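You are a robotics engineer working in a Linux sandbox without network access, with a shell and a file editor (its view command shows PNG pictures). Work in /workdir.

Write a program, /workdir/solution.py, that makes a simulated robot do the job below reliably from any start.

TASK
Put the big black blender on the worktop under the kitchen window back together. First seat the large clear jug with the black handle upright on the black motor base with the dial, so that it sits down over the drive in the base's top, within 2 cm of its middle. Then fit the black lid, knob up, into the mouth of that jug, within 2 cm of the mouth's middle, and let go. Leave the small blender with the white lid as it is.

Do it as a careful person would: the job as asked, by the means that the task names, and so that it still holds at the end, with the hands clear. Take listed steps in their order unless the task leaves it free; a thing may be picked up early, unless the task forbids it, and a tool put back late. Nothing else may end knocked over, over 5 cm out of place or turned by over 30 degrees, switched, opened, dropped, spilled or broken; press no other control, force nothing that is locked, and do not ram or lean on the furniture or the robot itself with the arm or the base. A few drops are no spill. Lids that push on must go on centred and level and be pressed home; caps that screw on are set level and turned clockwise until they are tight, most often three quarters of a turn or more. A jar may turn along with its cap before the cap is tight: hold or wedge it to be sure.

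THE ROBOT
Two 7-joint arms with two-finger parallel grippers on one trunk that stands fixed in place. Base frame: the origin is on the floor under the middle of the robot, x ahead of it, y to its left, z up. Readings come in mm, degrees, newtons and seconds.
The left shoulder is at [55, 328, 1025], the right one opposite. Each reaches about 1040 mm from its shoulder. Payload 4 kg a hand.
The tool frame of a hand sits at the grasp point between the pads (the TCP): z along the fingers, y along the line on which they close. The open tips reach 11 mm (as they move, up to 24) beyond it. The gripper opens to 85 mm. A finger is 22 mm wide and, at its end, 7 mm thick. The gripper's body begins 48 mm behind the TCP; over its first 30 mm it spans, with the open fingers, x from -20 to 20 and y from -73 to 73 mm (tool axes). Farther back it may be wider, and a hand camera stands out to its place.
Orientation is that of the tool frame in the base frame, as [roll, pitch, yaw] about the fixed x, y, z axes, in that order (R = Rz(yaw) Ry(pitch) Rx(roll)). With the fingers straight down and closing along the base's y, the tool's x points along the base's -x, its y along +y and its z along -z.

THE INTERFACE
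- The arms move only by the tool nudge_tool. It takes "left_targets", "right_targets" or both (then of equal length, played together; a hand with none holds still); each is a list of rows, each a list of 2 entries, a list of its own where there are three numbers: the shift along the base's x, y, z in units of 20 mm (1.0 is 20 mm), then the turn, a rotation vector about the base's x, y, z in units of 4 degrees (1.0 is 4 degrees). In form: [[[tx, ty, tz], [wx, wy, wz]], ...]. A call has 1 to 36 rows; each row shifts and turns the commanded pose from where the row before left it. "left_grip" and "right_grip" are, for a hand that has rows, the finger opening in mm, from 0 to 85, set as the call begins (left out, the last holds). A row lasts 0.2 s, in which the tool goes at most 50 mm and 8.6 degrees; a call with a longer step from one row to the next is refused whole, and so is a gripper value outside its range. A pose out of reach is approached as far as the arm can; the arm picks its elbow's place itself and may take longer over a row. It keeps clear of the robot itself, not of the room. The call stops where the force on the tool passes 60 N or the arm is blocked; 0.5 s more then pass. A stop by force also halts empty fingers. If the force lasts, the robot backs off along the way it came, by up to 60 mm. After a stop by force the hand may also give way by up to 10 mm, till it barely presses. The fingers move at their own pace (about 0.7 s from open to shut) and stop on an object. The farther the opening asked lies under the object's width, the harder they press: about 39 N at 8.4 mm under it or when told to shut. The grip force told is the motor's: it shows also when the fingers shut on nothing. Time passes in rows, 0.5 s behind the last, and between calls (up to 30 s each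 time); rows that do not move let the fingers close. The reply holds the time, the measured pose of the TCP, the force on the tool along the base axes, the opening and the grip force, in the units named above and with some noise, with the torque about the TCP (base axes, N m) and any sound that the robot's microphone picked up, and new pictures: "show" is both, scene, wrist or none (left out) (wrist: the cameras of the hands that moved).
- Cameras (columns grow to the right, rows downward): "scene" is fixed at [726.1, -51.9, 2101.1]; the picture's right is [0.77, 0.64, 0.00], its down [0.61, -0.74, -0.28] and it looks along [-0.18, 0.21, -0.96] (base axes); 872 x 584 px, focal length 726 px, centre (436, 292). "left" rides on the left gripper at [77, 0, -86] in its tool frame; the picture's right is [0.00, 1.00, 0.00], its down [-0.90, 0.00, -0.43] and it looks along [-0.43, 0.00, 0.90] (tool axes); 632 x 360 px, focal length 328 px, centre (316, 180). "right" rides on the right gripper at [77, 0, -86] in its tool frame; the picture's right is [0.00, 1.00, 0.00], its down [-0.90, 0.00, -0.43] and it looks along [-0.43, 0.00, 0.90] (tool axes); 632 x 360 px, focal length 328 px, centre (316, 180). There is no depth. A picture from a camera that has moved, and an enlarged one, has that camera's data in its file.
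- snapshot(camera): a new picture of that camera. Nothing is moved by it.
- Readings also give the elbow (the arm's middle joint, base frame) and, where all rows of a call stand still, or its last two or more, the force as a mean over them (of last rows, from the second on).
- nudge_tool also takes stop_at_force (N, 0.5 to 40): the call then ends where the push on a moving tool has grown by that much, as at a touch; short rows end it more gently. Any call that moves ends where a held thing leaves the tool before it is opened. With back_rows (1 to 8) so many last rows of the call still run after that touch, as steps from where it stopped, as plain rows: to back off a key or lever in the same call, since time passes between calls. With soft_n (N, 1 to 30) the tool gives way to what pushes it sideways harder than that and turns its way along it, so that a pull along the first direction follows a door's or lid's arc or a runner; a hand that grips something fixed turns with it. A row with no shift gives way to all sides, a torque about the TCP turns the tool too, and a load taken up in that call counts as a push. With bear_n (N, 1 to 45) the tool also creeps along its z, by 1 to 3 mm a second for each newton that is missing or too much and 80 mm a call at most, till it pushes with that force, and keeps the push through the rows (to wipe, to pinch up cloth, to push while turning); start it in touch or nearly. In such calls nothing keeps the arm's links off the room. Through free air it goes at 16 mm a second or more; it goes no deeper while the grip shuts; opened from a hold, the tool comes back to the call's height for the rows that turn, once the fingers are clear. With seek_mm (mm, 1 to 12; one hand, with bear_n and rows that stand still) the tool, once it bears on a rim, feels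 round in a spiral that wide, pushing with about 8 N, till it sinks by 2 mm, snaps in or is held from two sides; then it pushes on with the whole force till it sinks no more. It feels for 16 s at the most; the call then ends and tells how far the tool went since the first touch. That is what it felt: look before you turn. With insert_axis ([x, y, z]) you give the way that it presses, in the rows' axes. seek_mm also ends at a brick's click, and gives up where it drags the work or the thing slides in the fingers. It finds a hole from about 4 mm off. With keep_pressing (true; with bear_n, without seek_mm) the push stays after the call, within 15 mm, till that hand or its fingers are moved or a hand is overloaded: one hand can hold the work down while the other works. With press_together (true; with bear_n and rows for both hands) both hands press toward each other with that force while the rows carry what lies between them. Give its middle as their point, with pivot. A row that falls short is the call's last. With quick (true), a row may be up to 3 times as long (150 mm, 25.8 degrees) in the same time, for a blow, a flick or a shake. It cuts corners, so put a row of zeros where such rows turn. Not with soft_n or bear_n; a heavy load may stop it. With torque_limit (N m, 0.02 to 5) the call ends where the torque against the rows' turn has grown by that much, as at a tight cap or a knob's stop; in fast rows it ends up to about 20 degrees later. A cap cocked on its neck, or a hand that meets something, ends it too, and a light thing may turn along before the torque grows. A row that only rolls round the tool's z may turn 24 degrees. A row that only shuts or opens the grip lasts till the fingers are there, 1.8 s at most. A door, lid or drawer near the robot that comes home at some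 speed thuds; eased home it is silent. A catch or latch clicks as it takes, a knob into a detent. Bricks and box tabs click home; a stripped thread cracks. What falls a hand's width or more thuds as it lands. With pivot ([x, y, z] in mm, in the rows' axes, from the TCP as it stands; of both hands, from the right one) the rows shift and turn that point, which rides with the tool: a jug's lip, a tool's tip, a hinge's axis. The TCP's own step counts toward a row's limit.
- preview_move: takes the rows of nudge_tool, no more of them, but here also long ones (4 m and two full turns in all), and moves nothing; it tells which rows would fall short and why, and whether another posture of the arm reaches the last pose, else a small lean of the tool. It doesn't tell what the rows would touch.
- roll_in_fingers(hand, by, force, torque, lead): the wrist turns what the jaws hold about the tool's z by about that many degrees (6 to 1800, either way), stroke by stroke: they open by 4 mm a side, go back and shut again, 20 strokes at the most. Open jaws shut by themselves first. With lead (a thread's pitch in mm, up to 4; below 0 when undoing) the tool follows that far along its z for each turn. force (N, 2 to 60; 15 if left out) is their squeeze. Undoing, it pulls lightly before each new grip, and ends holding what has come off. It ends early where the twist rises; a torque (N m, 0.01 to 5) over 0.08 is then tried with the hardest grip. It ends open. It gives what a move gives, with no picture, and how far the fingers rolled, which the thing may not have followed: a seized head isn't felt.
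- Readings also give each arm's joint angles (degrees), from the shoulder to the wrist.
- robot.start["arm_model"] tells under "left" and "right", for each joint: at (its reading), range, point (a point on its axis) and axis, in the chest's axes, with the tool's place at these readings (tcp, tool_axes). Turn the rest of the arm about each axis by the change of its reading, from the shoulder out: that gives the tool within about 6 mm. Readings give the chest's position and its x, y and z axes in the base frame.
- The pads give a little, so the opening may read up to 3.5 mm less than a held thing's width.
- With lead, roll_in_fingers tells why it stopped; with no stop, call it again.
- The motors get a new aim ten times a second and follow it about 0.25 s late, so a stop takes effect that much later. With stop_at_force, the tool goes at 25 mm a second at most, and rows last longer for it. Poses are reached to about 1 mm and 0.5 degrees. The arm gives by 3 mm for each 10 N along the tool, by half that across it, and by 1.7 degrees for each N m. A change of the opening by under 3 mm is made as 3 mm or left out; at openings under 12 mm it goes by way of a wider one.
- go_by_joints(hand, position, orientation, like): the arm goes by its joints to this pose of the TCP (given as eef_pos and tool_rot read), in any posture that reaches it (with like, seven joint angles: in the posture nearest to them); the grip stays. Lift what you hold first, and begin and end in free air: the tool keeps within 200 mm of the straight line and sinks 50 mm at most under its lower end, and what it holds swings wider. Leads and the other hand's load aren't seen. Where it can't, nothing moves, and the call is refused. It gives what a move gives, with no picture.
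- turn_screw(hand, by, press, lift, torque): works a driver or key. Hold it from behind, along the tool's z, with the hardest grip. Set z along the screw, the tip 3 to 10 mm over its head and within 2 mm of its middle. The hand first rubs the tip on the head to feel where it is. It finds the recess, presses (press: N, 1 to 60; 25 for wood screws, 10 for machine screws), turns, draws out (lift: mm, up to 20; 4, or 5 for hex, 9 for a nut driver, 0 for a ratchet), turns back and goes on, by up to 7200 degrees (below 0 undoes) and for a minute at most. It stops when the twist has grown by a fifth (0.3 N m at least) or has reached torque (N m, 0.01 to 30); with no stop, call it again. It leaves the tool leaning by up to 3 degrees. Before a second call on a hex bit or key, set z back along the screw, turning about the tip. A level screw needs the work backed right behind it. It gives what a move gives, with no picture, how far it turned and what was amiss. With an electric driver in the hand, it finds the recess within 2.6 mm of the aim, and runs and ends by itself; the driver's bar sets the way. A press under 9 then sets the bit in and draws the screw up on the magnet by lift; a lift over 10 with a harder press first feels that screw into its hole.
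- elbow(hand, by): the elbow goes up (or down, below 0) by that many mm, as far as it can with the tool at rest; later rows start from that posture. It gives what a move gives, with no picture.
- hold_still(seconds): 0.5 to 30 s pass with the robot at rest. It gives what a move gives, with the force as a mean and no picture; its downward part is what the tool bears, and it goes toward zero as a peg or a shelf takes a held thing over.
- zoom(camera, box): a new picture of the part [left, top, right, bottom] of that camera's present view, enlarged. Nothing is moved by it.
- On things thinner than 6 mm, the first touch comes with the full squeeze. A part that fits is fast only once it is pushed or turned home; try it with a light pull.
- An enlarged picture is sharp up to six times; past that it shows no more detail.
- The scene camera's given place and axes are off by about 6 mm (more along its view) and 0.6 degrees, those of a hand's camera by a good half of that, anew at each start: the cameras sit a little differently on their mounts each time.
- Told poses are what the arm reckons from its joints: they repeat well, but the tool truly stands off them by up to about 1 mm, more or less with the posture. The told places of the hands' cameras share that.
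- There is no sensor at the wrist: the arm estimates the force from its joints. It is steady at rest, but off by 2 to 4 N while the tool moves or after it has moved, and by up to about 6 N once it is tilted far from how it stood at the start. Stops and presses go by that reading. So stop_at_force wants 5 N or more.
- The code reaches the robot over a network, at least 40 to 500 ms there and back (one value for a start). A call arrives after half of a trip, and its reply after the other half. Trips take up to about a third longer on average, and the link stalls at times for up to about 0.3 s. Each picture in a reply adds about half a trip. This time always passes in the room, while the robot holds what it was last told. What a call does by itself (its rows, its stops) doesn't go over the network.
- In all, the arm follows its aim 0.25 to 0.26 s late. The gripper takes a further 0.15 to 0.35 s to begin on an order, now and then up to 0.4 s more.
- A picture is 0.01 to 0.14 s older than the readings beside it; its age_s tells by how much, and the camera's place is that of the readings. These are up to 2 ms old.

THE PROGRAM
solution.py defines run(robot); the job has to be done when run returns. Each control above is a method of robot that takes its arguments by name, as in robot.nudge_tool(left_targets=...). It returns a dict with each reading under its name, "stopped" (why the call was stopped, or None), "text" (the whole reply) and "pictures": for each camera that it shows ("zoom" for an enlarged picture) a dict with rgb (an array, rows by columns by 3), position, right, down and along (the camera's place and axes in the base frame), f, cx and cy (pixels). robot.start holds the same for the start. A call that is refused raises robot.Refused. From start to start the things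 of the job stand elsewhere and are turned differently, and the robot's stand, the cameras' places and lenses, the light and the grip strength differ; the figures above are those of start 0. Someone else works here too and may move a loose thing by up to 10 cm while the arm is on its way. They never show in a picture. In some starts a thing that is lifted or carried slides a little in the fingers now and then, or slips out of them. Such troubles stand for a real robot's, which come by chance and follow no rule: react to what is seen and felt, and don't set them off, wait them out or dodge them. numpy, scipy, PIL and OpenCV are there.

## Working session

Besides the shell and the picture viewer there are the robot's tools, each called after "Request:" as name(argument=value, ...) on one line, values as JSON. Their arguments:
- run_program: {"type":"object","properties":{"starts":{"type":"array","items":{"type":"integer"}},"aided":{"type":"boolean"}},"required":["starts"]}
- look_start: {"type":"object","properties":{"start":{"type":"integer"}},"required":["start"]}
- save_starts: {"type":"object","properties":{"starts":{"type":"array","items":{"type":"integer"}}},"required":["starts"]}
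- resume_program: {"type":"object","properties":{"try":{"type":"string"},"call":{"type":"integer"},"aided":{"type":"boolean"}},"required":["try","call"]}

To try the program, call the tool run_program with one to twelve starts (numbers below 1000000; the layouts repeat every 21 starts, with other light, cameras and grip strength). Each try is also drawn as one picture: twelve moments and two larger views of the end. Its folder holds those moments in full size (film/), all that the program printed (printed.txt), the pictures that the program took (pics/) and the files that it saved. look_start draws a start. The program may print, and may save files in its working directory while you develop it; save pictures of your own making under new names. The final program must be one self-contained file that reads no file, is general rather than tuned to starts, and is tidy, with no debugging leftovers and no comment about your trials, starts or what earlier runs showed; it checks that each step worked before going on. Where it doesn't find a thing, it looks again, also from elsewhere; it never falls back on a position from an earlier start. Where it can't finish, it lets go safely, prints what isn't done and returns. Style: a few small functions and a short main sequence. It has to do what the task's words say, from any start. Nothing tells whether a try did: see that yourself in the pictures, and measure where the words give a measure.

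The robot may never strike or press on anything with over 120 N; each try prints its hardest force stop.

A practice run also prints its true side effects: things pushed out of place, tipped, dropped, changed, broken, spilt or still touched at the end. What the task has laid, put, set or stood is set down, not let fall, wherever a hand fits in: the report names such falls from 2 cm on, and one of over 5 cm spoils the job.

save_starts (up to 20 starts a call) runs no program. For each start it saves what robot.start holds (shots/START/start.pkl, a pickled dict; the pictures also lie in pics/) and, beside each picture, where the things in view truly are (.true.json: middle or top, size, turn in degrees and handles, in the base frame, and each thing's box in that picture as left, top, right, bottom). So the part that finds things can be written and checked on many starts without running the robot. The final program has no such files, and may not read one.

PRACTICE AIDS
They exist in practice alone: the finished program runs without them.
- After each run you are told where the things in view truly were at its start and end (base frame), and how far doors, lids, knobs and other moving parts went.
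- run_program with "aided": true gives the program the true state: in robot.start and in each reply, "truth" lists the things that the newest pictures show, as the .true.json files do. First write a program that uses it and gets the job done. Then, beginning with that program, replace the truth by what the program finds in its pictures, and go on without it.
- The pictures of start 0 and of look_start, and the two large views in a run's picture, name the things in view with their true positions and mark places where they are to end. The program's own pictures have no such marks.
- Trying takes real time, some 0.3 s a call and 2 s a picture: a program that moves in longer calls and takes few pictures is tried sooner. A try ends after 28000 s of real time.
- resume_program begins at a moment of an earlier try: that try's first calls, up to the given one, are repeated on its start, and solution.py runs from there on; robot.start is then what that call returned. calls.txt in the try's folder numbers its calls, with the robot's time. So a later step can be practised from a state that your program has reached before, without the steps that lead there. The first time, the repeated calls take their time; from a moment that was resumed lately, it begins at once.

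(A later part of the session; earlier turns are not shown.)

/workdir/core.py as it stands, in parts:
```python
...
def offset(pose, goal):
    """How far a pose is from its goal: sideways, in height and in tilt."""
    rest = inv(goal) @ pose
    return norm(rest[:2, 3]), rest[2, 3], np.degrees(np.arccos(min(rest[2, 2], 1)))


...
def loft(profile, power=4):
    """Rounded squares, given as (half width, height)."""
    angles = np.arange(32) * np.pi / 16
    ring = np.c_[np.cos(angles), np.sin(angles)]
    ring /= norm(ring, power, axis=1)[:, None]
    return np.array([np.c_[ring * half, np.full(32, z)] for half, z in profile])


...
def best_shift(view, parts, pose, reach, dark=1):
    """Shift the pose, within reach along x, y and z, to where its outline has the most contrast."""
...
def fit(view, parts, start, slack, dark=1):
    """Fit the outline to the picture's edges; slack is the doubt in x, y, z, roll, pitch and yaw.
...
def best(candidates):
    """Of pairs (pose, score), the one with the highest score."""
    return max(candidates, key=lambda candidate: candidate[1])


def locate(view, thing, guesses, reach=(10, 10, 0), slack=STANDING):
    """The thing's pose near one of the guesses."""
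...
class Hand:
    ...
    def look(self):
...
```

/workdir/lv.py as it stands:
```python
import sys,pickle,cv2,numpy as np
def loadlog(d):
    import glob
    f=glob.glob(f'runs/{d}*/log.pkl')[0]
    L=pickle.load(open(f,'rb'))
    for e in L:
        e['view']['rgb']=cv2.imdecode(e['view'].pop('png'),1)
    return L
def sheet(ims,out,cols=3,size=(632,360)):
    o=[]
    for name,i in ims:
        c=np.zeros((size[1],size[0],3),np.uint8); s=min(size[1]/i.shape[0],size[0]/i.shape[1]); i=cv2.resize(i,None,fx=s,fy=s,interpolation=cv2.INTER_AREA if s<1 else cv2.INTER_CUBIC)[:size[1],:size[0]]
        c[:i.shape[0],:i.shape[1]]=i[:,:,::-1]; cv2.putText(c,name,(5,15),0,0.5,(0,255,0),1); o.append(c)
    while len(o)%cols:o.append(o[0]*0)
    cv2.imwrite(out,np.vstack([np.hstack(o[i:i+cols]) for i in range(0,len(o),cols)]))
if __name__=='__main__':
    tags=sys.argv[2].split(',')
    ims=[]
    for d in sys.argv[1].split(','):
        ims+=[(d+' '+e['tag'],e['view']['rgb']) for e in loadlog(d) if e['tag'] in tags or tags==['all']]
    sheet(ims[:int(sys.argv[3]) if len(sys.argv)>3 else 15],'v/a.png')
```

```bash
cd /workdir && cat core.py
```

```text
"""Put the big blender together: the jug onto its motor base, then the lid into the jug.

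The left hand does the work; the right hand's camera watches the jug's foot while it is seated.
Things are found by fitting the outlines of their black parts to the hand cameras' pictures.
Lengths are in mm, angles in degrees, and poses are 4 x 4 matrices in the robot's base frame.
"""
from collections import namedtuple

import cv2
import numpy as np
from numpy.linalg import inv, norm
from scipy.spatial.transform import Rotation

SAME = np.eye(4)


class Setback(Exception):
    """A step did not work."""


# ---------------------------------------------------------------- geometry

def frame(position=(0, 0, 0), yaw=0, pitch=0, roll=0):
    pose = np.eye(4)
    pose[:3, :3] = Rotation.from_euler('xyz', [roll, pitch, yaw], degrees=True).as_matrix()
    pose[:3, 3] = position
    return pose


def pointing(position, azimuth, down):
    """Tool pose with the camera on top and the fingers pointing `down` degrees below level."""
    return frame(position, azimuth, down - 90, 180)


def apply(pose, points):
    return points @ pose[:3, :3].T + pose[:3, 3]


def raised(pose, height):
    return frame([0, 0, height]) @ pose


def backed(tool, distance):
    return tool @ frame([0, 0, -distance])


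def yaw_of(pose):
    return np.degrees(np.arctan2(pose[1, 0], pose[0, 0]))


def offset(pose, goal):
    """How far a pose is from its goal: sideways, in height and in tilt."""
    rest = inv(goal) @ pose
    return norm(rest[:2, 3]), rest[2, 3], np.degrees(np.arccos(min(rest[2, 2], 1)))


def sits(pose, seat):
    sideways, height, tilt = offset(pose, seat)
    return sideways < 10 and abs(height) < 3 and tilt < 2.2


def grid(*axes):
    return np.stack(np.meshgrid(*axes, indexing='ij'), -1).reshape(-1, len(axes))


# ---------------------------------------------------------------- shapes: each part is a stack of rings

def loft(profile, power=4):
    """Rounded squares, given as (half width, height)."""
    angles = np.arange(32) * np.pi / 16
    ring = np.c_[np.cos(angles), np.sin(angles)]
    ring /= norm(ring, power, axis=1)[:, None]
    return np.array([np.c_[ring * half, np.full(32, z)] for half, z in profile])


def tube(path, radius):
    """A round bar along a path of (x, z)."""
    path = np.insert(np.array(path, float), 1, 0, axis=1)
    legs = np.diff(path, axis=0)
    legs /= norm(legs, axis=1)[:, None]
    across = np.cross(np.r_[legs[:1], legs[:-1] + legs[1:], legs[-1:]], [0, 1, 0])
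    across /= norm(across, axis=1)[:, None]
    angles = np.arange(12)[:, None] * np.pi / 6
    return path[:, None] + radius * (np.cos(angles) * [0, 1, 0] + np.sin(angles) * across[:, None])


def block(pose, x, y, height):
    """A box with these half widths; with no height it is a flat patch."""
    ring = np.array([[x, y], [-x, y], [-x, -y], [x, -y]])
    return apply(pose, np.array([np.c_[ring * k, np.full(4, z)] for k, z in ((1, 0), (1, height), (0, height))]))


# Origins: the middle of the base's top, of the jug's foot (x towards the handle) and of the lid's underside.
Thing = namedtuple('Thing', 'name parts height yaws')
WORKTOP, SEAT = 925, 1080
BODY = loft([(86.2, -156.8), (82.9, -91), (80.5, -60), (79.1, -36.8), (69.2, 0.2), (0, 0.2)], 4.77)
LUGS = [block(frame(yaw=yaw) @ frame([63.5, 0, 0]), 4.5, 11.3, 6.5) for yaw in (0, 90, 180, 270)]
HANDLE = tube([(66.2, 216.4), (100.3, 209), (107.4, 202.6), (109.6, 194.7),
               (104.2, 88.2), (102.9, 84.6), (99.2, 79.6), (58.4, 58.4)], 9.25)
COLLAR = loft([(54.8, 0), (55.8, 15.8)])
BASE = Thing('motor base', [BODY, *LUGS], SEAT, (-15, 0, 15))
JUG = Thing('jug', [HANDLE, COLLAR], WORKTOP, range(-130, -49, 8))
LID = Thing('lid', [loft([(0, 6.7), (69.3, 6.7), (69.5, 16.5), (0, 16.5)])], WORKTOP, range(0, 90, 10))
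TOP_BAR, MOUTH = frame([88, 0, 211.7]), frame([0, 0, 227], 90)
PAD_STRIPS = [block(frame([11, y, -9.2], pitch=90), 17.25, 2.6, 0) for y in (-46.86, 46.86)]
STANDING = (8, 8, 0.3, 0.1, 0.1, 6)


# ---------------------------------------------------------------- seeing

class View:
    """A picture, the pose of its camera, and which of its pixels are free of known things in the way."""

    def __init__(self, picture, mount=SAME):
        self.grey = cv2.GaussianBlur(np.float32(picture['rgb'].max(2)), (0, 0), 0.7)
        self.free = np.pad(np.ones(np.subtract(self.grey.shape, 8), np.uint8), 4)
        self.pose = np.r_[np.transpose([picture[k] for k in ('right', 'down', 'along', 'position')]), SAME[3:]] @ mount
        self.f, self.centre = picture['f'], np.array([picture['cx'], picture['cy']]) - 0.5

    def project(self, points, pose=SAME):
        seen = apply(inv(self.pose) @ pose, points)
        return self.centre + self.f * seen[..., :2] / np.maximum(seen[..., 2:], 1)

    def hide(self, corners, pose):
        cv2.fillConvexPoly(self.free, cv2.convexHull(np.int32(self.project(np.array(corners), pose))), 0)


def sample(image, pixels):
    return cv2.remap(image, np.float32(pixels).reshape(len(pixels), -1, 2), None,
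                     cv2.INTER_LINEAR).reshape(pixels.shape[:-1])


def contour(part, eye):
    """The directed edges that bound the faces of a part which are turned to the eye."""
    onward = np.roll(part, -1, 1)
    normals = np.cross(onward[1:] - part[:-1], part[1:] - onward[:-1])
    front = np.int8(np.sum(normals * (eye - part[:-1]), 2) > 1e-6)
    rings = np.diff(front, axis=0, prepend=0, append=0), part, onward
    seams = np.roll(front, 1, 1) - front, part[:-1], part[1:]
    return np.concatenate([np.stack([a[side == k], b[side == k]][::k], 1)
                           for k in (1, -1) for side, a, b in (rings, seams)])


def outline(view, parts, pose, spacing):
    """Points on the parts' outline, so many pixels apart, and the outward direction in the picture at each."""
    edges = np.concatenate([contour(part, (inv(pose) @ view.pose)[:3, 3]) for part in parts])
    steps = np.diff(view.project(edges, pose), axis=1)[:, 0]
    lengths = norm(steps, axis=1).clip(1e-6, 700)
    along = np.linspace(0, lengths.sum(), int(lengths.sum() / spacing) + 3)[1:-1]
    i = np.searchsorted(lengths.cumsum(), along)
    rest = ((lengths.cumsum()[i] - along) / lengths[i])[:, None]
    return edges[i, 0] * rest + edges[i, 1] * (1 - rest), steps[i, ::-1] * [-1, 1] / lengths[i, None]


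def best_shift(view, parts, pose, reach, dark=1):
    """Shift the pose, within reach along x, y and z, to where its outline has the most contrast."""
    step = 3 * norm(apply(pose, parts[0]).mean((0, 1)) - view.pose[:3, 3]) / view.f
    shifts = grid(*[step * np.arange(-n, n + 1) for n in np.ceil(np.divide(reach, step)).clip(0, 15)])
    points, outward = outline(view, parts, pose, 7)
    pixels = view.project(apply(pose, points) + shifts[:, None])
    light, shade = (sample(view.grey, pixels + 2.5 * k * outward) for k in (dark, -dark))
    scores = np.mean(((light - shade) / (light + shade + 10)).clip(-0.1, 0.3) * sample(view.free, pixels), 1)
    return frame(shifts[scores.argmax()]) @ pose, scores.max()


def find_edges(view, pixels, outward, span):
    """The distance from each pixel to the best dark-to-light edge across it, and that edge's strength."""
    across = np.arange(-span - 3, span + 3.1, 0.5)
    grey = sample(view.grey, pixels[:, None] + across[:, None] * outward[:, None])
    strength = (grey[:, 8:-4] - grey[:, 4:-8]) / (grey[:, :-12] + 15) * np.exp(-0.5 * (across[6:-6] / span) ** 2)
    near = strength.argmax(1)[:, None] + np.arange(3, 10)
    weight = (np.take_along_axis(grey, near + 1, 1) - np.take_along_axis(grey, near - 1, 1)).clip(1e-3) ** 2
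    return np.average(across[near], 1, weight), strength.max(1)


def fit(view, parts, start, slack, dark=1):
    """Fit the outline to the picture's edges; slack is the doubt in x, y, z, roll, pitch and yaw.

    Returns the pose and its support: the share of the outline in view that lies on an edge.
    """
    def moved(change):
        return start @ frame(change[:3], *change[:2:-1])

    change, prior = np.zeros(6), np.diag(1 / np.square(slack))
    for span in (10, 8, 6, 6, 4, 4, 3, 2, 2):
        points, outward = outline(view, parts, moved(change), 4)
        pixels = view.project(points, moved(change))
        free = sample(view.free, pixels) > 0
        if free.sum() < 30:
            return start, 0
        points, pixels, outward = points[free], pixels[free], dark * outward[free]
        miss, strength = find_edges(view, pixels, outward, span)
        slopes = 100 * np.stack([np.sum((view.project(points, moved(change + little)) - pixels) * outward, 1)
                                 for little in np.eye(6) / 100], 1)
        step = np.zeros(6)
        for scale in (1, 0.6, 0.4, 0.3):
            weighted = slopes.T * (strength / 0.25).clip(0, 1) / (1 + ((miss - slopes @ step) / scale / span) ** 2) ** 2
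            step = np.linalg.solve(weighted @ slopes + prior, weighted @ miss - prior @ change)
        change += step
    return moved(change), np.mean((np.abs(miss - slopes @ step) < 1.2) & (strength > 0.06))


def best(candidates):
    """Of pairs (pose, score), the one with the highest score."""
    return max(candidates, key=lambda candidate: candidate[1])


def locate(view, thing, guesses, reach=(10, 10, 0), slack=STANDING):
    """The thing's pose near one of the guesses."""
    pose, support = best(fit(view, thing.parts, best_shift(view, thing.parts, guess, reach)[0], slack)
                         for guess in guesses)
    if support < 0.5:
        raise Setback(f'the {thing.name} is not where it was expected')
    return pose


def search(view, thing, xs, ys):
    """The thing's most likely pose, standing anywhere between these limits, and its support."""
    tiles = grid(np.arange(xs[0] + 35, xs[1], 70), np.arange(ys[0] + 35, ys[1], 70), [thing.height])
    leads = [best(best_shift(view, thing.parts, frame(tile, yaw), (35, 35, 0)) for yaw in thing.yaws) for tile in tiles]
    leads.sort(key=lambda lead: -lead[1])
    fits = [fit(view, thing.parts, pose, STANDING) for pose, _ in leads[:5]]
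    return best((pose, support * min(1, best_shift(view, thing.parts, pose, (0, 0, 0))[1] / 0.15))
                for pose, support in fits)


# ---------------------------------------------------------------- the hands

class Hand:
    STILL = [[[0, 0, 0], [0, 0, 0]]]

    def __init__(self, robot, side):
        self.robot, self.side, self.reply, self.mount = robot, side, robot.start, SAME

    @property
    def pose(self):
        return frame(self.reply[self.side + '_eef_pos'], *self.reply[self.side + '_tool_rot'][::-1])

    @property
    def width(self):
        return self.reply[self.side + '_grip_width']

    def play(self, rows, **options):
        """Run rows; False if they were stopped."""
        for i in range(0, len(rows), 36):
            self.reply = self.robot.nudge_tool(**{self.side + '_targets': rows[i:i + 36]}, **options)
            if self.reply['stopped']:
                return False
        return True

    def reach(self, goal, held=SAME, step=24, **options):
        """Take the tool, or what it holds, straight towards a pose; False if something stopped it."""
        start = self.pose @ held
        shift = goal[:3, 3] - start[:3, 3]
        turn = Rotation.from_matrix(goal[:3, :3] @ start[:3, :3].T).as_rotvec(degrees=True)
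        count = int(max(norm(shift), 4 * norm(turn)) / step) + 1
        lever = self.pose[:3, 3] - start[:3, 3]
        path = [shift * k + Rotation.from_rotvec(turn * k, degrees=True).apply(lever)
                for k in np.linspace(0, 1, count + 1)]
        return self.play([[(d / 20).tolist(), (turn / count / 4).tolist()] for d in np.diff(path, axis=0)], **options)

    def feel(self, goal, held=SAME, force=7):
        """The same, slowly and only until something is touched."""
        return self.reach(goal, held, 3, stop_at_force=force)

    def move(self, goal, held=SAME):
        """Get to a pose by a way that has to be free; on a short way the hand feels ahead."""
        go = self.feel if norm((self.pose @ held - goal)[:3, 3]) < 50 else self.reach
        if not go(goal, held):
            raise Setback(f'the {self.side} hand {self.reply["stopped"]}')
        if norm((self.pose @ held - goal)[:3, 3]) > 12:
            raise Setback(f'the {self.side} hand cannot get there')

    def swing(self, goal, posture):
        try:
            self.reply = self.robot.go_by_joints(
                hand=self.side, position=goal[:3, 3].tolist(), like=posture,
                orientation=Rotation.from_matrix(goal[:3, :3]).as_euler('xyz', degrees=True).tolist())
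        except self.robot.Refused:
            self.move(goal)

    def grip(self, width):
        self.play(self.STILL * 5, **{self.side + '_grip': width})

    def look(self):
        self.play(self.STILL, show='wrist')
        view = View(self.reply['pictures'][self.side], self.mount)
        gap, tip = self.width / 2, 24 - 13 * (self.width / 85) ** 2
        finger = 12, [(gap - 1, tip), (gap + 9, tip), (gap + 18, tip - 38), (gap - 1, -55)]
        links = 20, [(gap + 2, tip - 45), (gap + 38, tip - 51), (0, -62), (gap / 2 + 55, -62)]
        for side in (1, -1):
            for half, corners in (finger, links):
                view.hide([(x, side * y, z) for x in (-half, half) for y, z in corners], self.pose)
        return view

    def calibrate(self):
        """Learn how the camera sits on its mount from the light strips on the open pads; True if they were clear."""
        self.grip(85)
        self.play(self.STILL, show='wrist')
        view = View(self.reply['pictures'][self.side])
        strips = [apply(inv(view.pose) @ self.pose, strip) for strip in PAD_STRIPS]
        guess, _ = best_shift(view, strips, view.pose, (12, 12, 12), dark=-1)
        pose, support = fit(view, strips, guess, (3, 3, 3, 0.3, 0.3, 0.3), dark=-1)
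        if support > 0.6:
            self.mount = inv(pose) @ view.pose
        return support > 0.6


class Load:
    """What the fingers shut on for a `with` block. If that fails, it is taken back the way it came and set down."""

    def __init__(self, hand, pose):
        self.hand, self.opening, self.trail = hand, hand.width, []
        self.pose = pose

    def __enter__(self):
        self.hand.grip(0)
        return self

    def __exit__(self, failure, *_):
        if failure and self.gripped:
            for goal in reversed(self.trail):
                if not self.hand.reach(goal, self.held, 15):
                    break
            self.set_down()
        if failure:
            self.let_go()

    @property
    def gripped(self):
        return 12 < self.hand.width < self.opening - 6

    @property
    def pose(self):
        return self.hand.pose @ self.held

    @pose.setter
    def pose(self, seen):
        self.held = inv(self.hand.pose) @ seen

    def lift(self, base):
        """Up a little, and out from under the dials and handles of what stands in a row with the base."""
        self.hand.reach(raised(self.hand.pose, 20), step=7)
        self.carry(drawn_back(self.pose, base))

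    def carry(self, goal):
        if not self.gripped:
            raise Setback('the fingers hold nothing')
        self.hand.move(goal, self.held)
        self.trail.append(goal)

    def set_down(self):
        self.hand.feel(raised(self.hand.pose, WORKTOP - 20 - self.pose[2, 3]))

    def let_go(self):
        self.hand.grip(self.opening)
        self.hand.reach(backed(self.hand.pose, 65), step=6)


SHOULDER, NEAR, FAR = np.array([60, 330, 1025]), 268, 720
ELBOW_UP = [0, -30, 0, 105, 0, 50, 0]
PARKED, MIDWAY = pointing([280, -480, 1280], 0, 25), pointing([330, 50, 1150], 35, 10)
LOOKOUTS = [pointing([330, 380, 1330], 0, 32), pointing([340, 130, 1320], -8, 40), pointing([330, 250, 1330], 15, 45),
            pointing([360, 0, 1320], -20, 40), pointing([320, 470, 1320], -15, 42)]


def wrist_of(tool):
    return backed(tool, 310)[:3, 3]


def stretch(tool):
    """How far the left wrist is from its shoulder; the arm can do NEAR to FAR."""
    return norm(wrist_of(tool) - SHOULDER)


def drawn_back(pose, base):
    return frame([min(0, base[0, 3] - 220 - pose[0, 3]), 0, 0]) @ pose


def get_ready(left, right):
    for hand, station in ((left, LOOKOUTS[0]), (right, PARKED)):
        calibrated = hand.calibrate()
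        hand.move(frame([270 - hand.pose[0, 3], 0, 1260 - hand.pose[2, 3]]) @ hand.pose)
        hand.swing(station, ELBOW_UP)
        if not calibrated and not hand.calibrate():
            print(f'The {hand.side} camera is used as it was told, without calibration.')


def find(left, thing, first, xs):
    """Look for a thing from one lookout after the other, until it is seen plainly or twice in one place."""
    leads = []
    for lookout in np.roll(LOOKOUTS, -first, 0):
        left.move(lookout)
        pose, support = search(left.look(), thing, xs, (-230, 680))
        if support > 0.55 or support > 0.35 and any(offset(pose, lead)[0] < 8 for lead in leads):
            return pose
        leads.append(pose)
    raise Setback(f'the {thing.name} is not to be seen')


def close_in(left, thing, pose, stages):
    """Go through tool poses given in the thing's frame, looking at the thing anew from each."""
    for stage in stages:
        left.move(pose @ stage)
        expected, pose = pose, locate(left.look(), thing, [pose])
        if offset(pose, expected)[0] > (4 if stage is stages[-1] else 15):
            raise Setback(f'the {thing.name} has moved')
    return pose


def withdraw(left):
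    """Leave whatever is between the open fingers and return to the first lookout."""
    if left.pose[0, 3] > 380 or left.pose[2, 3] < 1250:
        left.reach(backed(left.pose, 45), step=10)
        left.reach(raised(left.pose, max(0, 1300 - left.pose[2, 3])))
    left.reach(LOOKOUTS[0], left_grip=85)
    left.swing(LOOKOUTS[0], ELBOW_UP)


# ---------------------------------------------------------------- the jug

def handle_grasp(down):
    """One finger through the handle's loop and one above it, so that its top bar cannot fall out."""
    return TOP_BAR @ frame(pitch=12.3) @ frame(roll=-down) @ frame(yaw=5, roll=-90) @ frame([0, 0, 4])


def reach_handle(left, jug):
    """Bring the fingers round the handle, as flat as the arm has room for. Returns the jug's pose."""
    for down in range(0, 41, 4):
        stages = [raised(backed(handle_grasp(down + max(0, far - 45) / 5), far), max(0, far - 105))
                  for far in (160, 132, 105, 75, 48, 22, 0)]
        if all(stretch(jug @ stage) > NEAR for stage in stages):
            break
    left.grip(36)
    return close_in(left, JUG, jug, stages)


def watch_jug(right, load):
    """See with the right camera where the jug is; it may have sagged and swung about the bar in the fingers."""
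    guesses = [load.pose @ TOP_BAR @ frame(yaw=-12 * sag, pitch=-7 * sag) @ inv(TOP_BAR) for sag in (0, 0.5, 1)]
    load.pose = locate(right.look(), JUG, guesses, (20, 20, 10), (6, 6, 6, 3, 3, 4))
    return load.pose


def centre_jug(right, load, goal):
    for _ in range(4):
        load.hand.move(goal, load.held)
        sideways, _, tilt = offset(watch_jug(right, load), goal)
        if sideways < 1.2 and tilt < 1.5:
            break


def seat_jug(right, load, base):
    """Bring the foot down between the lugs of the base and let go once it sits there. Returns the jug's pose."""
    seat = base @ frame(yaw=-90)
    for shift in ((25, -35, 18), (0, 0, 16)):
        watch_jug(right, load)
        load.carry(frame(shift) @ seat)
    watch_jug(right, load)
    for x, y in ((0, 0), (3, 0), (0, -3), (0, 3), (-3, 0)):
        centre_jug(right, load, frame([x, y, 14]) @ seat)
        load.hand.feel(raised(load.hand.pose, -26))
        if sits(watch_jug(right, load), seat):
            load.hand.grip(load.opening)
            if sits(jug := watch_jug(right, load), seat):
                load.let_go()
                load.pose = jug
                return watch_jug(right, load)
            load.hand.grip(0)
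        load.hand.reach(raised(load.hand.pose, 14 - offset(load.pose, seat)[1]), step=5)
    raise Setback('the jug does not sit down on the base')


def place_jug(left, right):
    """Carry the jug over the small blender, beside the wall cabinet, and seat it. Returns its pose there."""
    base = find(left, BASE, 0, (590, 930))
    x, y, _ = base[:3, 3]
    with Load(left, reach_handle(left, find(left, JUG, 1, (330, x - 130)))) as load:
        load.lift(base)
        load.carry(raised(load.pose, 180))
        for ahead, height in ((-240, 150), (35, 150), (35, 38)):
            load.carry(frame([x + ahead, y - 40, SEAT + height], -90))
        try:
            right.grip(0)
            right.move(MIDWAY)
            right.move(pointing([x - 240, y - 90, SEAT + 80], 30, -8) @ frame([-77, 0, 86]))
            base = locate(right.look(), BASE, [base], (20, 20, 3), (5, 5, 2, 0.15, 0.15, 3))
            jug = seat_jug(right, load, base)
        finally:
            right.reach(MIDWAY)
            right.reach(PARKED)
    if not sits(jug, base):
        raise Setback('the jug did not stay in its seat')
    return frame([*jug[:2, 3], SEAT], yaw_of(jug))


# ---------------------------------------------------------------- the lid

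DIPPED = frame(pitch=2.5, roll=-5)


def knob_grasp(azimuth, down):
    """The pads on the knob, with their tips just clear of the lid's plate."""
    height = 19.5 + 21 * np.sin(np.radians(down)) + 11 * np.cos(np.radians(down))
    return frame(yaw=azimuth) @ pointing([-3, 0, height], 0, down)


def plan_lid(lid, mouth):
    """The square lid's pose, by one of its four sides, and a grasp that the arm can do both here and at the mouth."""
    plans = [(None, -np.inf)]
    for down, azimuth, quarter in grid(range(20, 41, 5), range(32, 61, 2), range(0, 360, 90)):
        side, grasp = lid @ frame(yaw=quarter), knob_grasp(azimuth, down)
        heading = yaw_of(side @ frame(yaw=azimuth))
        room = min(FAR - stretch(raised(mouth, 12) @ grasp), stretch(drawn_back(side, mouth) @ grasp) - NEAR,
                   mouth[0, 3] - 215 - wrist_of(side @ grasp)[0], 3 * (heading + 15), 3 * (100 - heading), 20)
        if room > 0:
            plans.append(((side, grasp), room - abs(down - 30) / 5 - abs(azimuth - 42) / 5))
    return best(plans)[0]


def reach_knob(left, lid, grasp):
    """Bring the fingers down round the knob. Returns the lid's pose."""
    left.grip(60)
    return close_in(left, LID, lid, [raised(backed(grasp, 50), 130), raised(backed(grasp, 25), 70),
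                                     raised(grasp, 28), grasp])


def watch_lid(load):
    """See how the lid lies in the fingers; it may have drooped between the pads."""
    in_hand = LID._replace(parts=[apply(load.held, part) for part in LID.parts])
    guesses = [load.hand.pose @ frame(pitch=droop) for droop in (0, -10)]
    load.pose = locate(load.hand.look(), in_hand, guesses, (0, 0, 0), (4, 1, 4, 2, 5, 2)) @ load.held


def turn_lid(left, lid, mouth):
    """Turn the lid on the worktop, so that one grasp serves both to lift and to fit it."""
    turn = (25 + yaw_of(mouth) - yaw_of(lid) + 45) % 90 - 45
    with Load(left, reach_knob(left, lid, knob_grasp(65 - turn / 2 - yaw_of(lid), 55))) as load:
        load.lift(mouth)
        load.carry(load.pose @ frame(yaw=turn))
        load.set_down()
        load.let_go()


def press_home(load, mouth):
    """Slide the plug's far corner into the mouth, under the cabinet, then level the lid, press it down and let go."""
    for goal in (frame([-3, -8, 11]) @ DIPPED, frame([2, 2, 9]) @ DIPPED, frame([1.5, 1.5, 5])):
        load.hand.feel(mouth @ goal, load.held)
    load.hand.feel(raised(mouth, -6), load.held, 9)
    load.let_go()


def fetch_lid(left, mouth):
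    """Take the lid from the worktop, past the wall cabinet, into the mouth."""
    lid = find(left, LID, 0, (330, mouth[0, 3] - 110))
    plan = plan_lid(lid, mouth)
    if plan is None:
        turn_lid(left, lid, mouth)
        raise Setback('the lid had to be turned first')
    with Load(left, reach_knob(left, *plan)) as load:
        load.lift(mouth)
        watch_lid(load)
        for goal in (raised(load.pose, 130), mouth @ frame([-230, -45, -170]), mouth @ frame([-230, -45, 28]),
                     mouth @ frame([-4, -40, 28]), mouth @ frame([-4, -38, 24]), mouth @ frame([-4, -36, 13]) @ DIPPED):
            load.carry(goal)
            watch_lid(load)
        press_home(load, mouth)


def refit_lid(left, lid, mouth):
    """Take hold of a lid that has caught on the rim and fit it again, a little towards its low side."""
    grasp = knob_grasp(40, 22)
    left.grip(60)
    for distance in (90, 45, 0):
        left.move(backed(lid @ grasp, distance))
    with Load(left, lid) as load:
        press_home(load, frame(60 * lid[:3, 2] * [1, 1, 0]) @ mouth)


def look_at_mouth(left, jug):
    """The poses of the jug's mouth, told by its handle, and of the lid on it; None if no lid is there."""
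    left.move(jug @ MOUTH @ pointing([-150, -110, 63], 36, 22))
    view = left.look()
    view.hide(grid((-170, 200), (40, 200), (30, 60)), jug @ MOUTH)
    mouth = locate(view, JUG._replace(parts=[HANDLE]), [jug], (0, 0, 0), (3, 0.2, 0.3, 0.1, 0.1, 3)) @ MOUTH
    lid, contrast = best_shift(view, LID.parts, mouth @ frame([0, -12, 4]), (20, 30, 6))
    return mouth, locate(view, LID, [lid], (0, 0, 0), (4, 4, 4, 3, 3, 3)) if contrast > 0.12 else None


def place_lid(left, jug):
    mouth, lid = look_at_mouth(left, jug)
    if lid is None:
        fetch_lid(left, mouth)
    elif not sits(lid, mouth):
        refit_lid(left, lid, mouth)
    mouth, lid = look_at_mouth(left, jug)
    if lid is None or not sits(lid, mouth):
        raise Setback('the lid does not sit in the mouth')


# ---------------------------------------------------------------- the job

def persist(left, step, tries):
    """Repeat a step until it works, and withdraw the hand after each try."""
    for remaining in reversed(range(tries)):
        try:
            return step()
        except Setback as setback:
            if not remaining:
                raise
            print(f'Trying again: {setback}.')
        finally:
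            withdraw(left)


def run(robot):
    left, right = Hand(robot, 'left'), Hand(robot, 'right')
    undone = 'the jug is not on its base and the lid is not on the jug'
    try:
        get_ready(left, right)
        jug = persist(left, lambda: place_jug(left, right), 6)
        undone = 'the lid is not on the jug'
        persist(left, lambda: place_lid(left, jug), 12)
        print('The jug is seated on its base and the lid is in its mouth.')
    except (Setback, robot.Refused) as setback:
        print(f'Not done: {undone} ({setback}).')
```

```bash
cd /workdir && cat dev.py && cat sm.py && ls
```

```text
# ======== development wrapper: logs only ========
import builtins, pickle, sys
np.set_printoptions(precision=1, suppress=True, linewidth=200)
_OUT = open('out.txt', 'w'); _LOG = []; _KNOWN = {}; _STATE = {}
def _p(*a): builtins.print(*a, file=_OUT, flush=True)
def print(*a): builtins.print(*a); _p('##', *a)
def _six(T): return np.r_[T[:3, 3], Rotation.from_matrix(T[:3, :3]).as_euler('xyz', degrees=True)]
def _callers():
    f = sys._getframe(2)
    while f:
        n = f.f_code.co_name
        if (n == '__exit__' or not n.startswith(('_', '<'))) and n not in ('move', 'feel', 'reach', 'play', 'grip', 'carry', 'swing'): return n
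        f = f.f_back
def _true(name):
    K = _KNOWN
    if name == 'jug':
        j = K['blender jug']; m = K['jug blender jug mouth']['top']
        src = np.array([[0, 0, 227], [108, 0, 141], [27.5, 0, 117.5]]); dst = np.array([m, j['handles'][0], j['centre']])
        if j['tilt'] <= 0: return frame([m[0], m[1], m[2] - 227], j['yaw'])
        R, _ = Rotation.align_vectors(dst - dst.mean(0), src - src.mean(0)); T = np.eye(4); T[:3, :3] = R.as_matrix(); T[:3, 3] = dst.mean(0) - R.apply(src.mean(0)); return T
    if name == 'lid': l = K['blender lid']; return frame(np.array(l['centre']) - [0, 0, 21], l['yaw'])
    b = K['jug blender base']; return frame(b['top'], b['yaw'])
def _err(name, T):
    try: G = _true(name)
    except KeyError: return str(_six(T))
    t = _KNOWN['blender lid']['tilt'] if name == 'lid' else _KNOWN['blender jug']['tilt'] if name == 'jug' else 0
    c = np.array([0, 0, 21. if name == 'lid' else 0])
    return 'true %s y%.0f t%d err %s y%.1f t%.1f' % (np.round(G[:3, 3]).astype(int), yaw_of(G), t, apply(T, c) - apply(G, c), (yaw_of(T) - yaw_of(G) + 45) % 90 - 45, offset(T, SAME)[2])
def _m(self, ok):
    r = self.reply
    _p('m %.0f' % r['clock'], self.side[0], _callers(), np.round(self.pose[:3, 3]).astype(int), np.round(r[self.side + '_joint angles']).astype(int), 'E', np.round(r[self.side + '_elbow']).astype(int), 'F', np.round(r[self.side + '_force']).astype(int), 'w%.0f' % self.width, 'STOP ' + r['stopped'][:90] if not ok else '')
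_play = Hand.play
def _play2(self, rows, **o):
    ok = _play(self, rows, **o); r = self.reply
    for t in r.get('truth') or []: _KNOWN[t['name']] = t
    if 'show' in o:
        c = dict(r['pictures'][self.side]); c['png'] = cv2.imencode('.png', c.pop('rgb'))[1]
        _LOG.append(dict(tag='look', cam=self.side, view=c, known=dict(_KNOWN), tool=self.pose, width=self.width, mount=self.mount, calls=[], clock=r['clock']))
    elif rows[0] != Hand.STILL[0] or not ok: _m(self, ok)
    for l in r['text'].split('\n'):
        if 'reach' in l or 'sound' in l or 'heard' in l: _p('!!', l[:160])
    return ok
Hand.play = _play2
_swing = Hand.swing
def _swing2(self, goal, posture): _swing(self, goal, posture); _m(self, not self.reply['stopped'])
Hand.swing = _swing2
_fit = fit
def fit(view, parts, start, slack, dark=1):
    r = _fit(view, parts, start, slack, dark); _STATE.setdefault('fits', []).append(r)
    if dark < 0: _p('calib', _six(inv(r[0]) @ view.pose), 'sup %.2f' % r[1]); _LOG[-1]['tag'] = 'calib'
    return r
_locate = locate
def locate(view, thing, guesses, reach=(10, 10, 0), slack=STANDING):
    f = sys._getframe(1); who = f.f_code.co_name; _STATE['fits'] = []
    held = f.f_locals['load'].held if who == 'watch_lid' else SAME
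    try: return _locate(view, thing, guesses, reach, slack)
    finally:
        T, s = best(_STATE['fits']); _LOG[-1]['tag'] = who; _LOG[-1]['calls'].append((thing.name, guesses[0] @ held, reach, slack, T @ held, s))
        _p('see %d' % (len(_LOG) - 1), who, thing.name, 'sup %.2f' % s, _err(thing.name, T @ held), *(('slid', _six(inv(guesses[0]) @ T)) if who == 'watch_lid' else ()))
_search = search
def search(view, thing, xs, ys):
    T, s = _search(view, thing, xs, ys); _LOG[-1]['tag'] = 'search'; _LOG[-1]['calls'].append((thing.name, None, xs, ys, T, s))
    _p('see %d search' % (len(_LOG) - 1), thing.name, 'sup %.2f' % s, _err(thing.name, T)); return T, s
_run = run
def run(robot):
    try: _run(robot)
    finally: pickle.dump(_LOG, open('log.pkl', 'wb'))
"""compact summary of dev runs"""
import sys,re,glob,numpy as np
from collections import defaultdict
for pat in sys.argv[1:]:
  for d in sorted(glob.glob(f'runs/{pat}*')):
    S=defaultdict(list); E=[]; notes=[]; Q=[]
    for l in open(d+'/out.txt'):
        m=re.match(r'see \d+ (\S+) (.*?) sup (\S+) true .*err \[(.*?)\] y(\S+)',l)
        if m: S[m[1][:9]+':'+m[2][:3]].append([float(m[3]),np.abs(np.array(m[4].split(),float)).max(),abs(float(m[5]))])
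        m=re.match(r'm \d+ l (\S+) \[.*?\] \[(.*?)\] E \[(.*?)\] F \[(.*?)\]',l)
        if m: E.append((m[1],np.array(m[3].split(),int))); Q.append(np.array(m[2].split(),int))
        if l.startswith(('##','!!')) and 'is seated' not in l: notes.append(l.strip()[:110])
        if 'STOP' in l and not re.search('seat_jug|press_home|set_down',l): notes.append(re.sub(r'\s+',' ',re.sub(r'\] \[.*?\] E \[.*?\]',']',l))[:130])
    print(d[5:],' '.join('%s %.2f/%.1f/%.1f'%(k,min(a[0] for a in v if a[1]<12 or k[0]=='w'),max(a[1] for a in v if a[1]<12 or k[0]=='w'),max(a[2] for a in v if a[1]<12 or k[0]=='w')) for k,v in S.items()))
    e=max(E,key=lambda e:e[1][1]); print('   elbow maxy',*e,'maxx',*max(E,key=lambda e:e[1][0]),'minz',*min(E,key=lambda e:e[1][2]),'|q|',np.abs(Q).max(0))
    for n in notes: print('   ',n)
aid.py
aid2.py
aid3.py
aidlib.py
ba.pkl
ba.py
cat.py
core.py
core_v1.py
core_v2a.py
dev.py
ex1.py
ex10.py
ex11.py
ex2.py
ex3.py
ex4.py
ex5.py
ex6.py
ex7.py
ex8.py
ex9.py
k2.py
kin.py
lib.py
lv.py
mont.py
out.txt
pics
pr.sh
rectv.py
runs
shapes.py
shots
sm.py
solution.py
start0
t1.py
t10.py
t11.py
t12.py
t13.py
t14.py
t15.py
t16.py
t17.py
t18.pkl
t18.py
t19.py
t2.py
t3.py
t4.py
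t5.py
t6.py
t7.py
t8.py
t9.py
tab.py
v
vis.py
vt.py
```

```bash
cd /workdir && cp core.py core_v2b.py && python3 - <<'EOF'
s=open('core.py').read()
def rep(a,b):
    global s
    assert s.count(a)==1,(s.count(a),a)
    s=s.replace(a,b)
rep('''    """The thing's pose near one of the guesses."""
    pose, support = best(fit(view, thing.parts, best_shift(view, thing.parts, guess, reach)[0], slack)
                         for guess in guesses)
''','''    """The thing's pose near one of the guesses; a later guess has to fit clearly better than an earlier one."""
    fits = [fit(view, thing.parts, best_shift(view, thing.parts, guess, reach)[0], slack) for guess in guesses]
    pose, support = best((pose, support - 0.05 * rank) for rank, (pose, support) in enumerate(fits))
''')
rep("COLLAR = loft([(54.8, 0), (55.8, 15.8)])","COLLAR = loft([(54.2, 0), (55.6, 15.8)])")
rep('''        expected, pose = pose, locate(left.look(), thing, [pose])
        if offset(pose, expected)[0] > (4 if stage is stages[-1] else 15):
''','''        expected, pose = pose, locate(left.look(), thing, [pose])
        if norm(((pose - expected) @ stages[-1])[:3, 3]) > (4 if stage is stages[-1] else 15):
''')
open('core.py','w').write(s)
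EOF
cat t7.py; cat k2.py; cat kin.py; cat t9.py
```

```text
import numpy as np
from vt import shot
from vis import frame,grid
np.set_printoptions(precision=0,suppress=True,linewidth=200)
def wrist(p,az,down,back=310):
    a,d=np.radians(az),np.radians(down); return p-back*np.c_[np.cos(a)*np.cos(d),np.sin(a)*np.cos(d),-np.sin(d)]
S=np.array([60,330,1025])
def plan(lid,yaw,base):
    down,az,k=grid([20,25,30,35,40],np.arange(32,62,2),[-2,-1,0,1,2,3]).T
    pick=az+yaw%90+90*k
    a=wrist(np.r_[lid,965],pick,down); b=wrist(np.r_[base,1355],az,down)
    m=np.min([720-np.linalg.norm(b-S,axis=1),np.linalg.norm(a-S,axis=1)-265,base[0]-215-a[:,0],(pick+15)*3,(100-pick)*3,np.full(len(a),25)],0)
    i=(m-abs(down-30)/5-abs(az-42)/5).argmax(); return np.array([m[i],down[i],az[i],pick[i]])
rng=np.random.default_rng(0)
for s in range(21):
    st,T=shot(s); b=np.array(T['jug blender base']['top'][:2]); l=T['blender lid']; p=np.array(l['centre'][:2])
    bad=np.mean([plan(p,y,b)[0]<0 for y in range(0,90,3)])
    bad2=np.mean([plan(np.clip(p+rng.uniform(-70,70,2),[b[0]-290,0],[b[0]-170,560]),y,b)[0]<0 for y in range(0,90,1)])
    print(s,b,p,l['yaw'],plan(p,l['yaw'],b),'%.2f %.2f'%(bad,bad2))
from kin import *
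np.set_printoptions(precision=0,suppress=True,linewidth=200)
st=pickle.load(open('shots/0/start.pkl','rb'))
def sweep(K,p,R,seed):
    """walk the self-motion; return list of q"""
    lim=K.lim.copy(); K.lim=np.array([[-999,999]]*7)
    q,ok=K.ik(np.array(p,float),R,seed,it=200); out=[]
    if ok:
      for sg in (1,-1):
        qq=q.copy(); prev=None; o=[]
        for i in range(9):
            pp,RR,P,A=K.fk(qq); J=np.vstack([np.cross(A,pp-P).T/300,A.T]); n=np.linalg.svd(J)[2][-1]
            e0=P[3]; ax=P[5]-P[1]; ax/=np.linalg.norm(ax); tang=np.cross(ax,e0-P[1]); r=np.linalg.norm(tang)
            v=sum(np.cross(A[j],e0-P[j])*n[j] for j in range(3)); rate=v@tang/r/r
            tot=0
            while tot<10:
                pp,RR,P,A=K.fk(qq); J=np.vstack([np.cross(A,pp-P).T/300,A.T]); n=np.linalg.svd(J)[2][-1]
                tang=np.cross(ax,P[3]-P[1]); v=sum(np.cross(A[j],P[3]-P[j])*n[j] for j in range(3)); rate=v@tang/r/r
                stp=min(3,(10.001-tot)/max(abs(rate),1e-3)); qq,_=K.ik(np.array(p,float),R,qq+sg*np.sign(rate)*n*stp); tot+=abs(rate)*stp
            o.append(qq.copy())
        out=o[::-1]+[q]+out if sg==-1 else o
    K.lim=lim
    return out
if __name__=='__main__':
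  K=Kin(st,'left')
  for name,p,R in [('pick far right',[438,-78,1065],tool(0,45,180)),('pick near',[328,298,1065],tool(0,45,180)),('pick 19',[460,324,1065],tool(0,45,180)),('place 830',[722,425,1230],tool(0,45,180)),('place 680',[572,425,1230],tool(0,45,180)),('place 730/525',[622,525,1230],tool(0,45,180))]:
    print(name)
    for q in sweep(K,p,R,[0,0,0,90,0,45,180])[2:-2:2]: print('  ',q,K.fk(q)[2][3])
import numpy as np, pickle
from scipy.spatial.transform import Rotation as Rot
from lib import tool
def rotm(a,t):
    K=np.array([[0,-a[2],a[1]],[a[2],0,-a[0]],[-a[1],a[0],0]])
    return np.eye(3)+np.sin(t)*K+(1-np.cos(t))*K@K
class Kin:
    def __init__(s,start,hand):
        m=start['arm_model'][hand]; c=np.array(start['chest position'])
        s.q0=np.array(m['at']); s.lim=np.array(m['range']); s.P=np.array(m['point'])+c
        s.A=np.array(m['axis']); s.A/=np.linalg.norm(s.A,axis=1)[:,None]
        s.tcp=np.array(m['tcp'])+c; s.R0=Rot.from_matrix(np.array(m['tool_axes']).T).as_matrix()
    def fk(s,q):
        R=np.eye(3); t=np.zeros(3); P=[];A=[]
        for i in range(7):
            P.append(R@s.P[i]+t); A.append(R@s.A[i])
            Ri=rotm(s.A[i],np.radians(q[i]-s.q0[i]))
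            t=t+R@(s.P[i]-Ri@s.P[i]); R=R@Ri
        return R@s.tcp+t, R@s.R0, np.array(P), np.array(A)
    def ik(s,p,R,q,it=60,margin=3):
        q=np.array(q,float)
        for k in range(it):
            pp,RR,P,A=s.fk(q)
            e=np.r_[(p-pp)/300,Rot.from_matrix(R@RR.T).as_rotvec()]
            n=np.linalg.norm(e)
            if n<1e-3: return q,True
            J=np.vstack([np.cross(A,pp-P).T/300,A.T])
            e*=min(1,0.4/n)
            w=np.ones(7)
            for _ in range(3):
                Jw=J*w
                dq=np.degrees(Jw.T@np.linalg.solve(Jw@Jw.T+1e-3*np.eye(6),e))
                bad=((q+dq<s.lim[:,0]+margin)&(dq<0))|((q+dq>s.lim[:,1]-margin)&(dq>0))
                if not bad.any(): break
                w[bad]=0
            q=np.clip(q+dq,s.lim[:,0]+margin,s.lim[:,1]-margin)
        return q,False
    def any(s,p,R,n=12,rng=np.random.default_rng(0)):
        out=[]
        for k in range(n):
            q,ok=s.ik(np.array(p,float),R,s.q0 if k==0 else rng.uniform(s.lim[:,0],s.lim[:,1]))
            if ok: out.append(q)
        return out
if __name__=='__main__':
    st=pickle.load(open('shots/0/start.pkl','rb'))
    K=Kin(st,'left')
    print(K.fk([-134.3, 11.7, -129.3, 110.7, 7.0, 47.8, -175.8])[:2])
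    print(K.fk([0]*7))
    K=Kin(st,'right')
    print(K.fk([0]*7))
import time,numpy as np
from lv import loadlog
import core as C
from shapes import truth_pose,six
np.set_printoptions(precision=1,suppress=True,linewidth=200)
class Fake:
    def __init__(s,e): s.e=e; s.start=s.nudge_tool()
    def nudge_tool(s,**k):
        e=s.e; x=six(e['tool']); h=e['cam']; return {'stopped':None,h+'_eef_pos':x[:3],h+'_tool_rot':x[3:],h+'_grip_width':e['width'],'pictures':{h:e['view']}}
if __name__=='__main__':
  from ba import RUNS
  for d in RUNS:
    L=loadlog(d); e=[e for e in L if e['tag']=='top' and e['cam']=='left'][0]
    H=C.Hand(Fake(e),'left'); t=time.time(); ok=H.calibrate(); print(d,ok,six(H.mount),'%.1fs'%(time.time()-t)); v=H.look(); bx=truth_pose(e,'base')[0,3]
    for th,n,xs in((C.BASE,'base',(590,930)),(C.JUG,'jug',(330,bx-130)),(C.LID,'lid',(330,bx-110))):
        t=time.time(); T,s=C.search(v,th,xs,(-230,650)); G=truth_pose(e,n); print('   ',n,G[:2,3],'err',(T-G)[:3,3],'%.1f'%((C.yaw_of(T)-C.yaw_of(G)+45)%90-45),'sup %.2f'%s,'%.1fs'%(time.time()-t))
```

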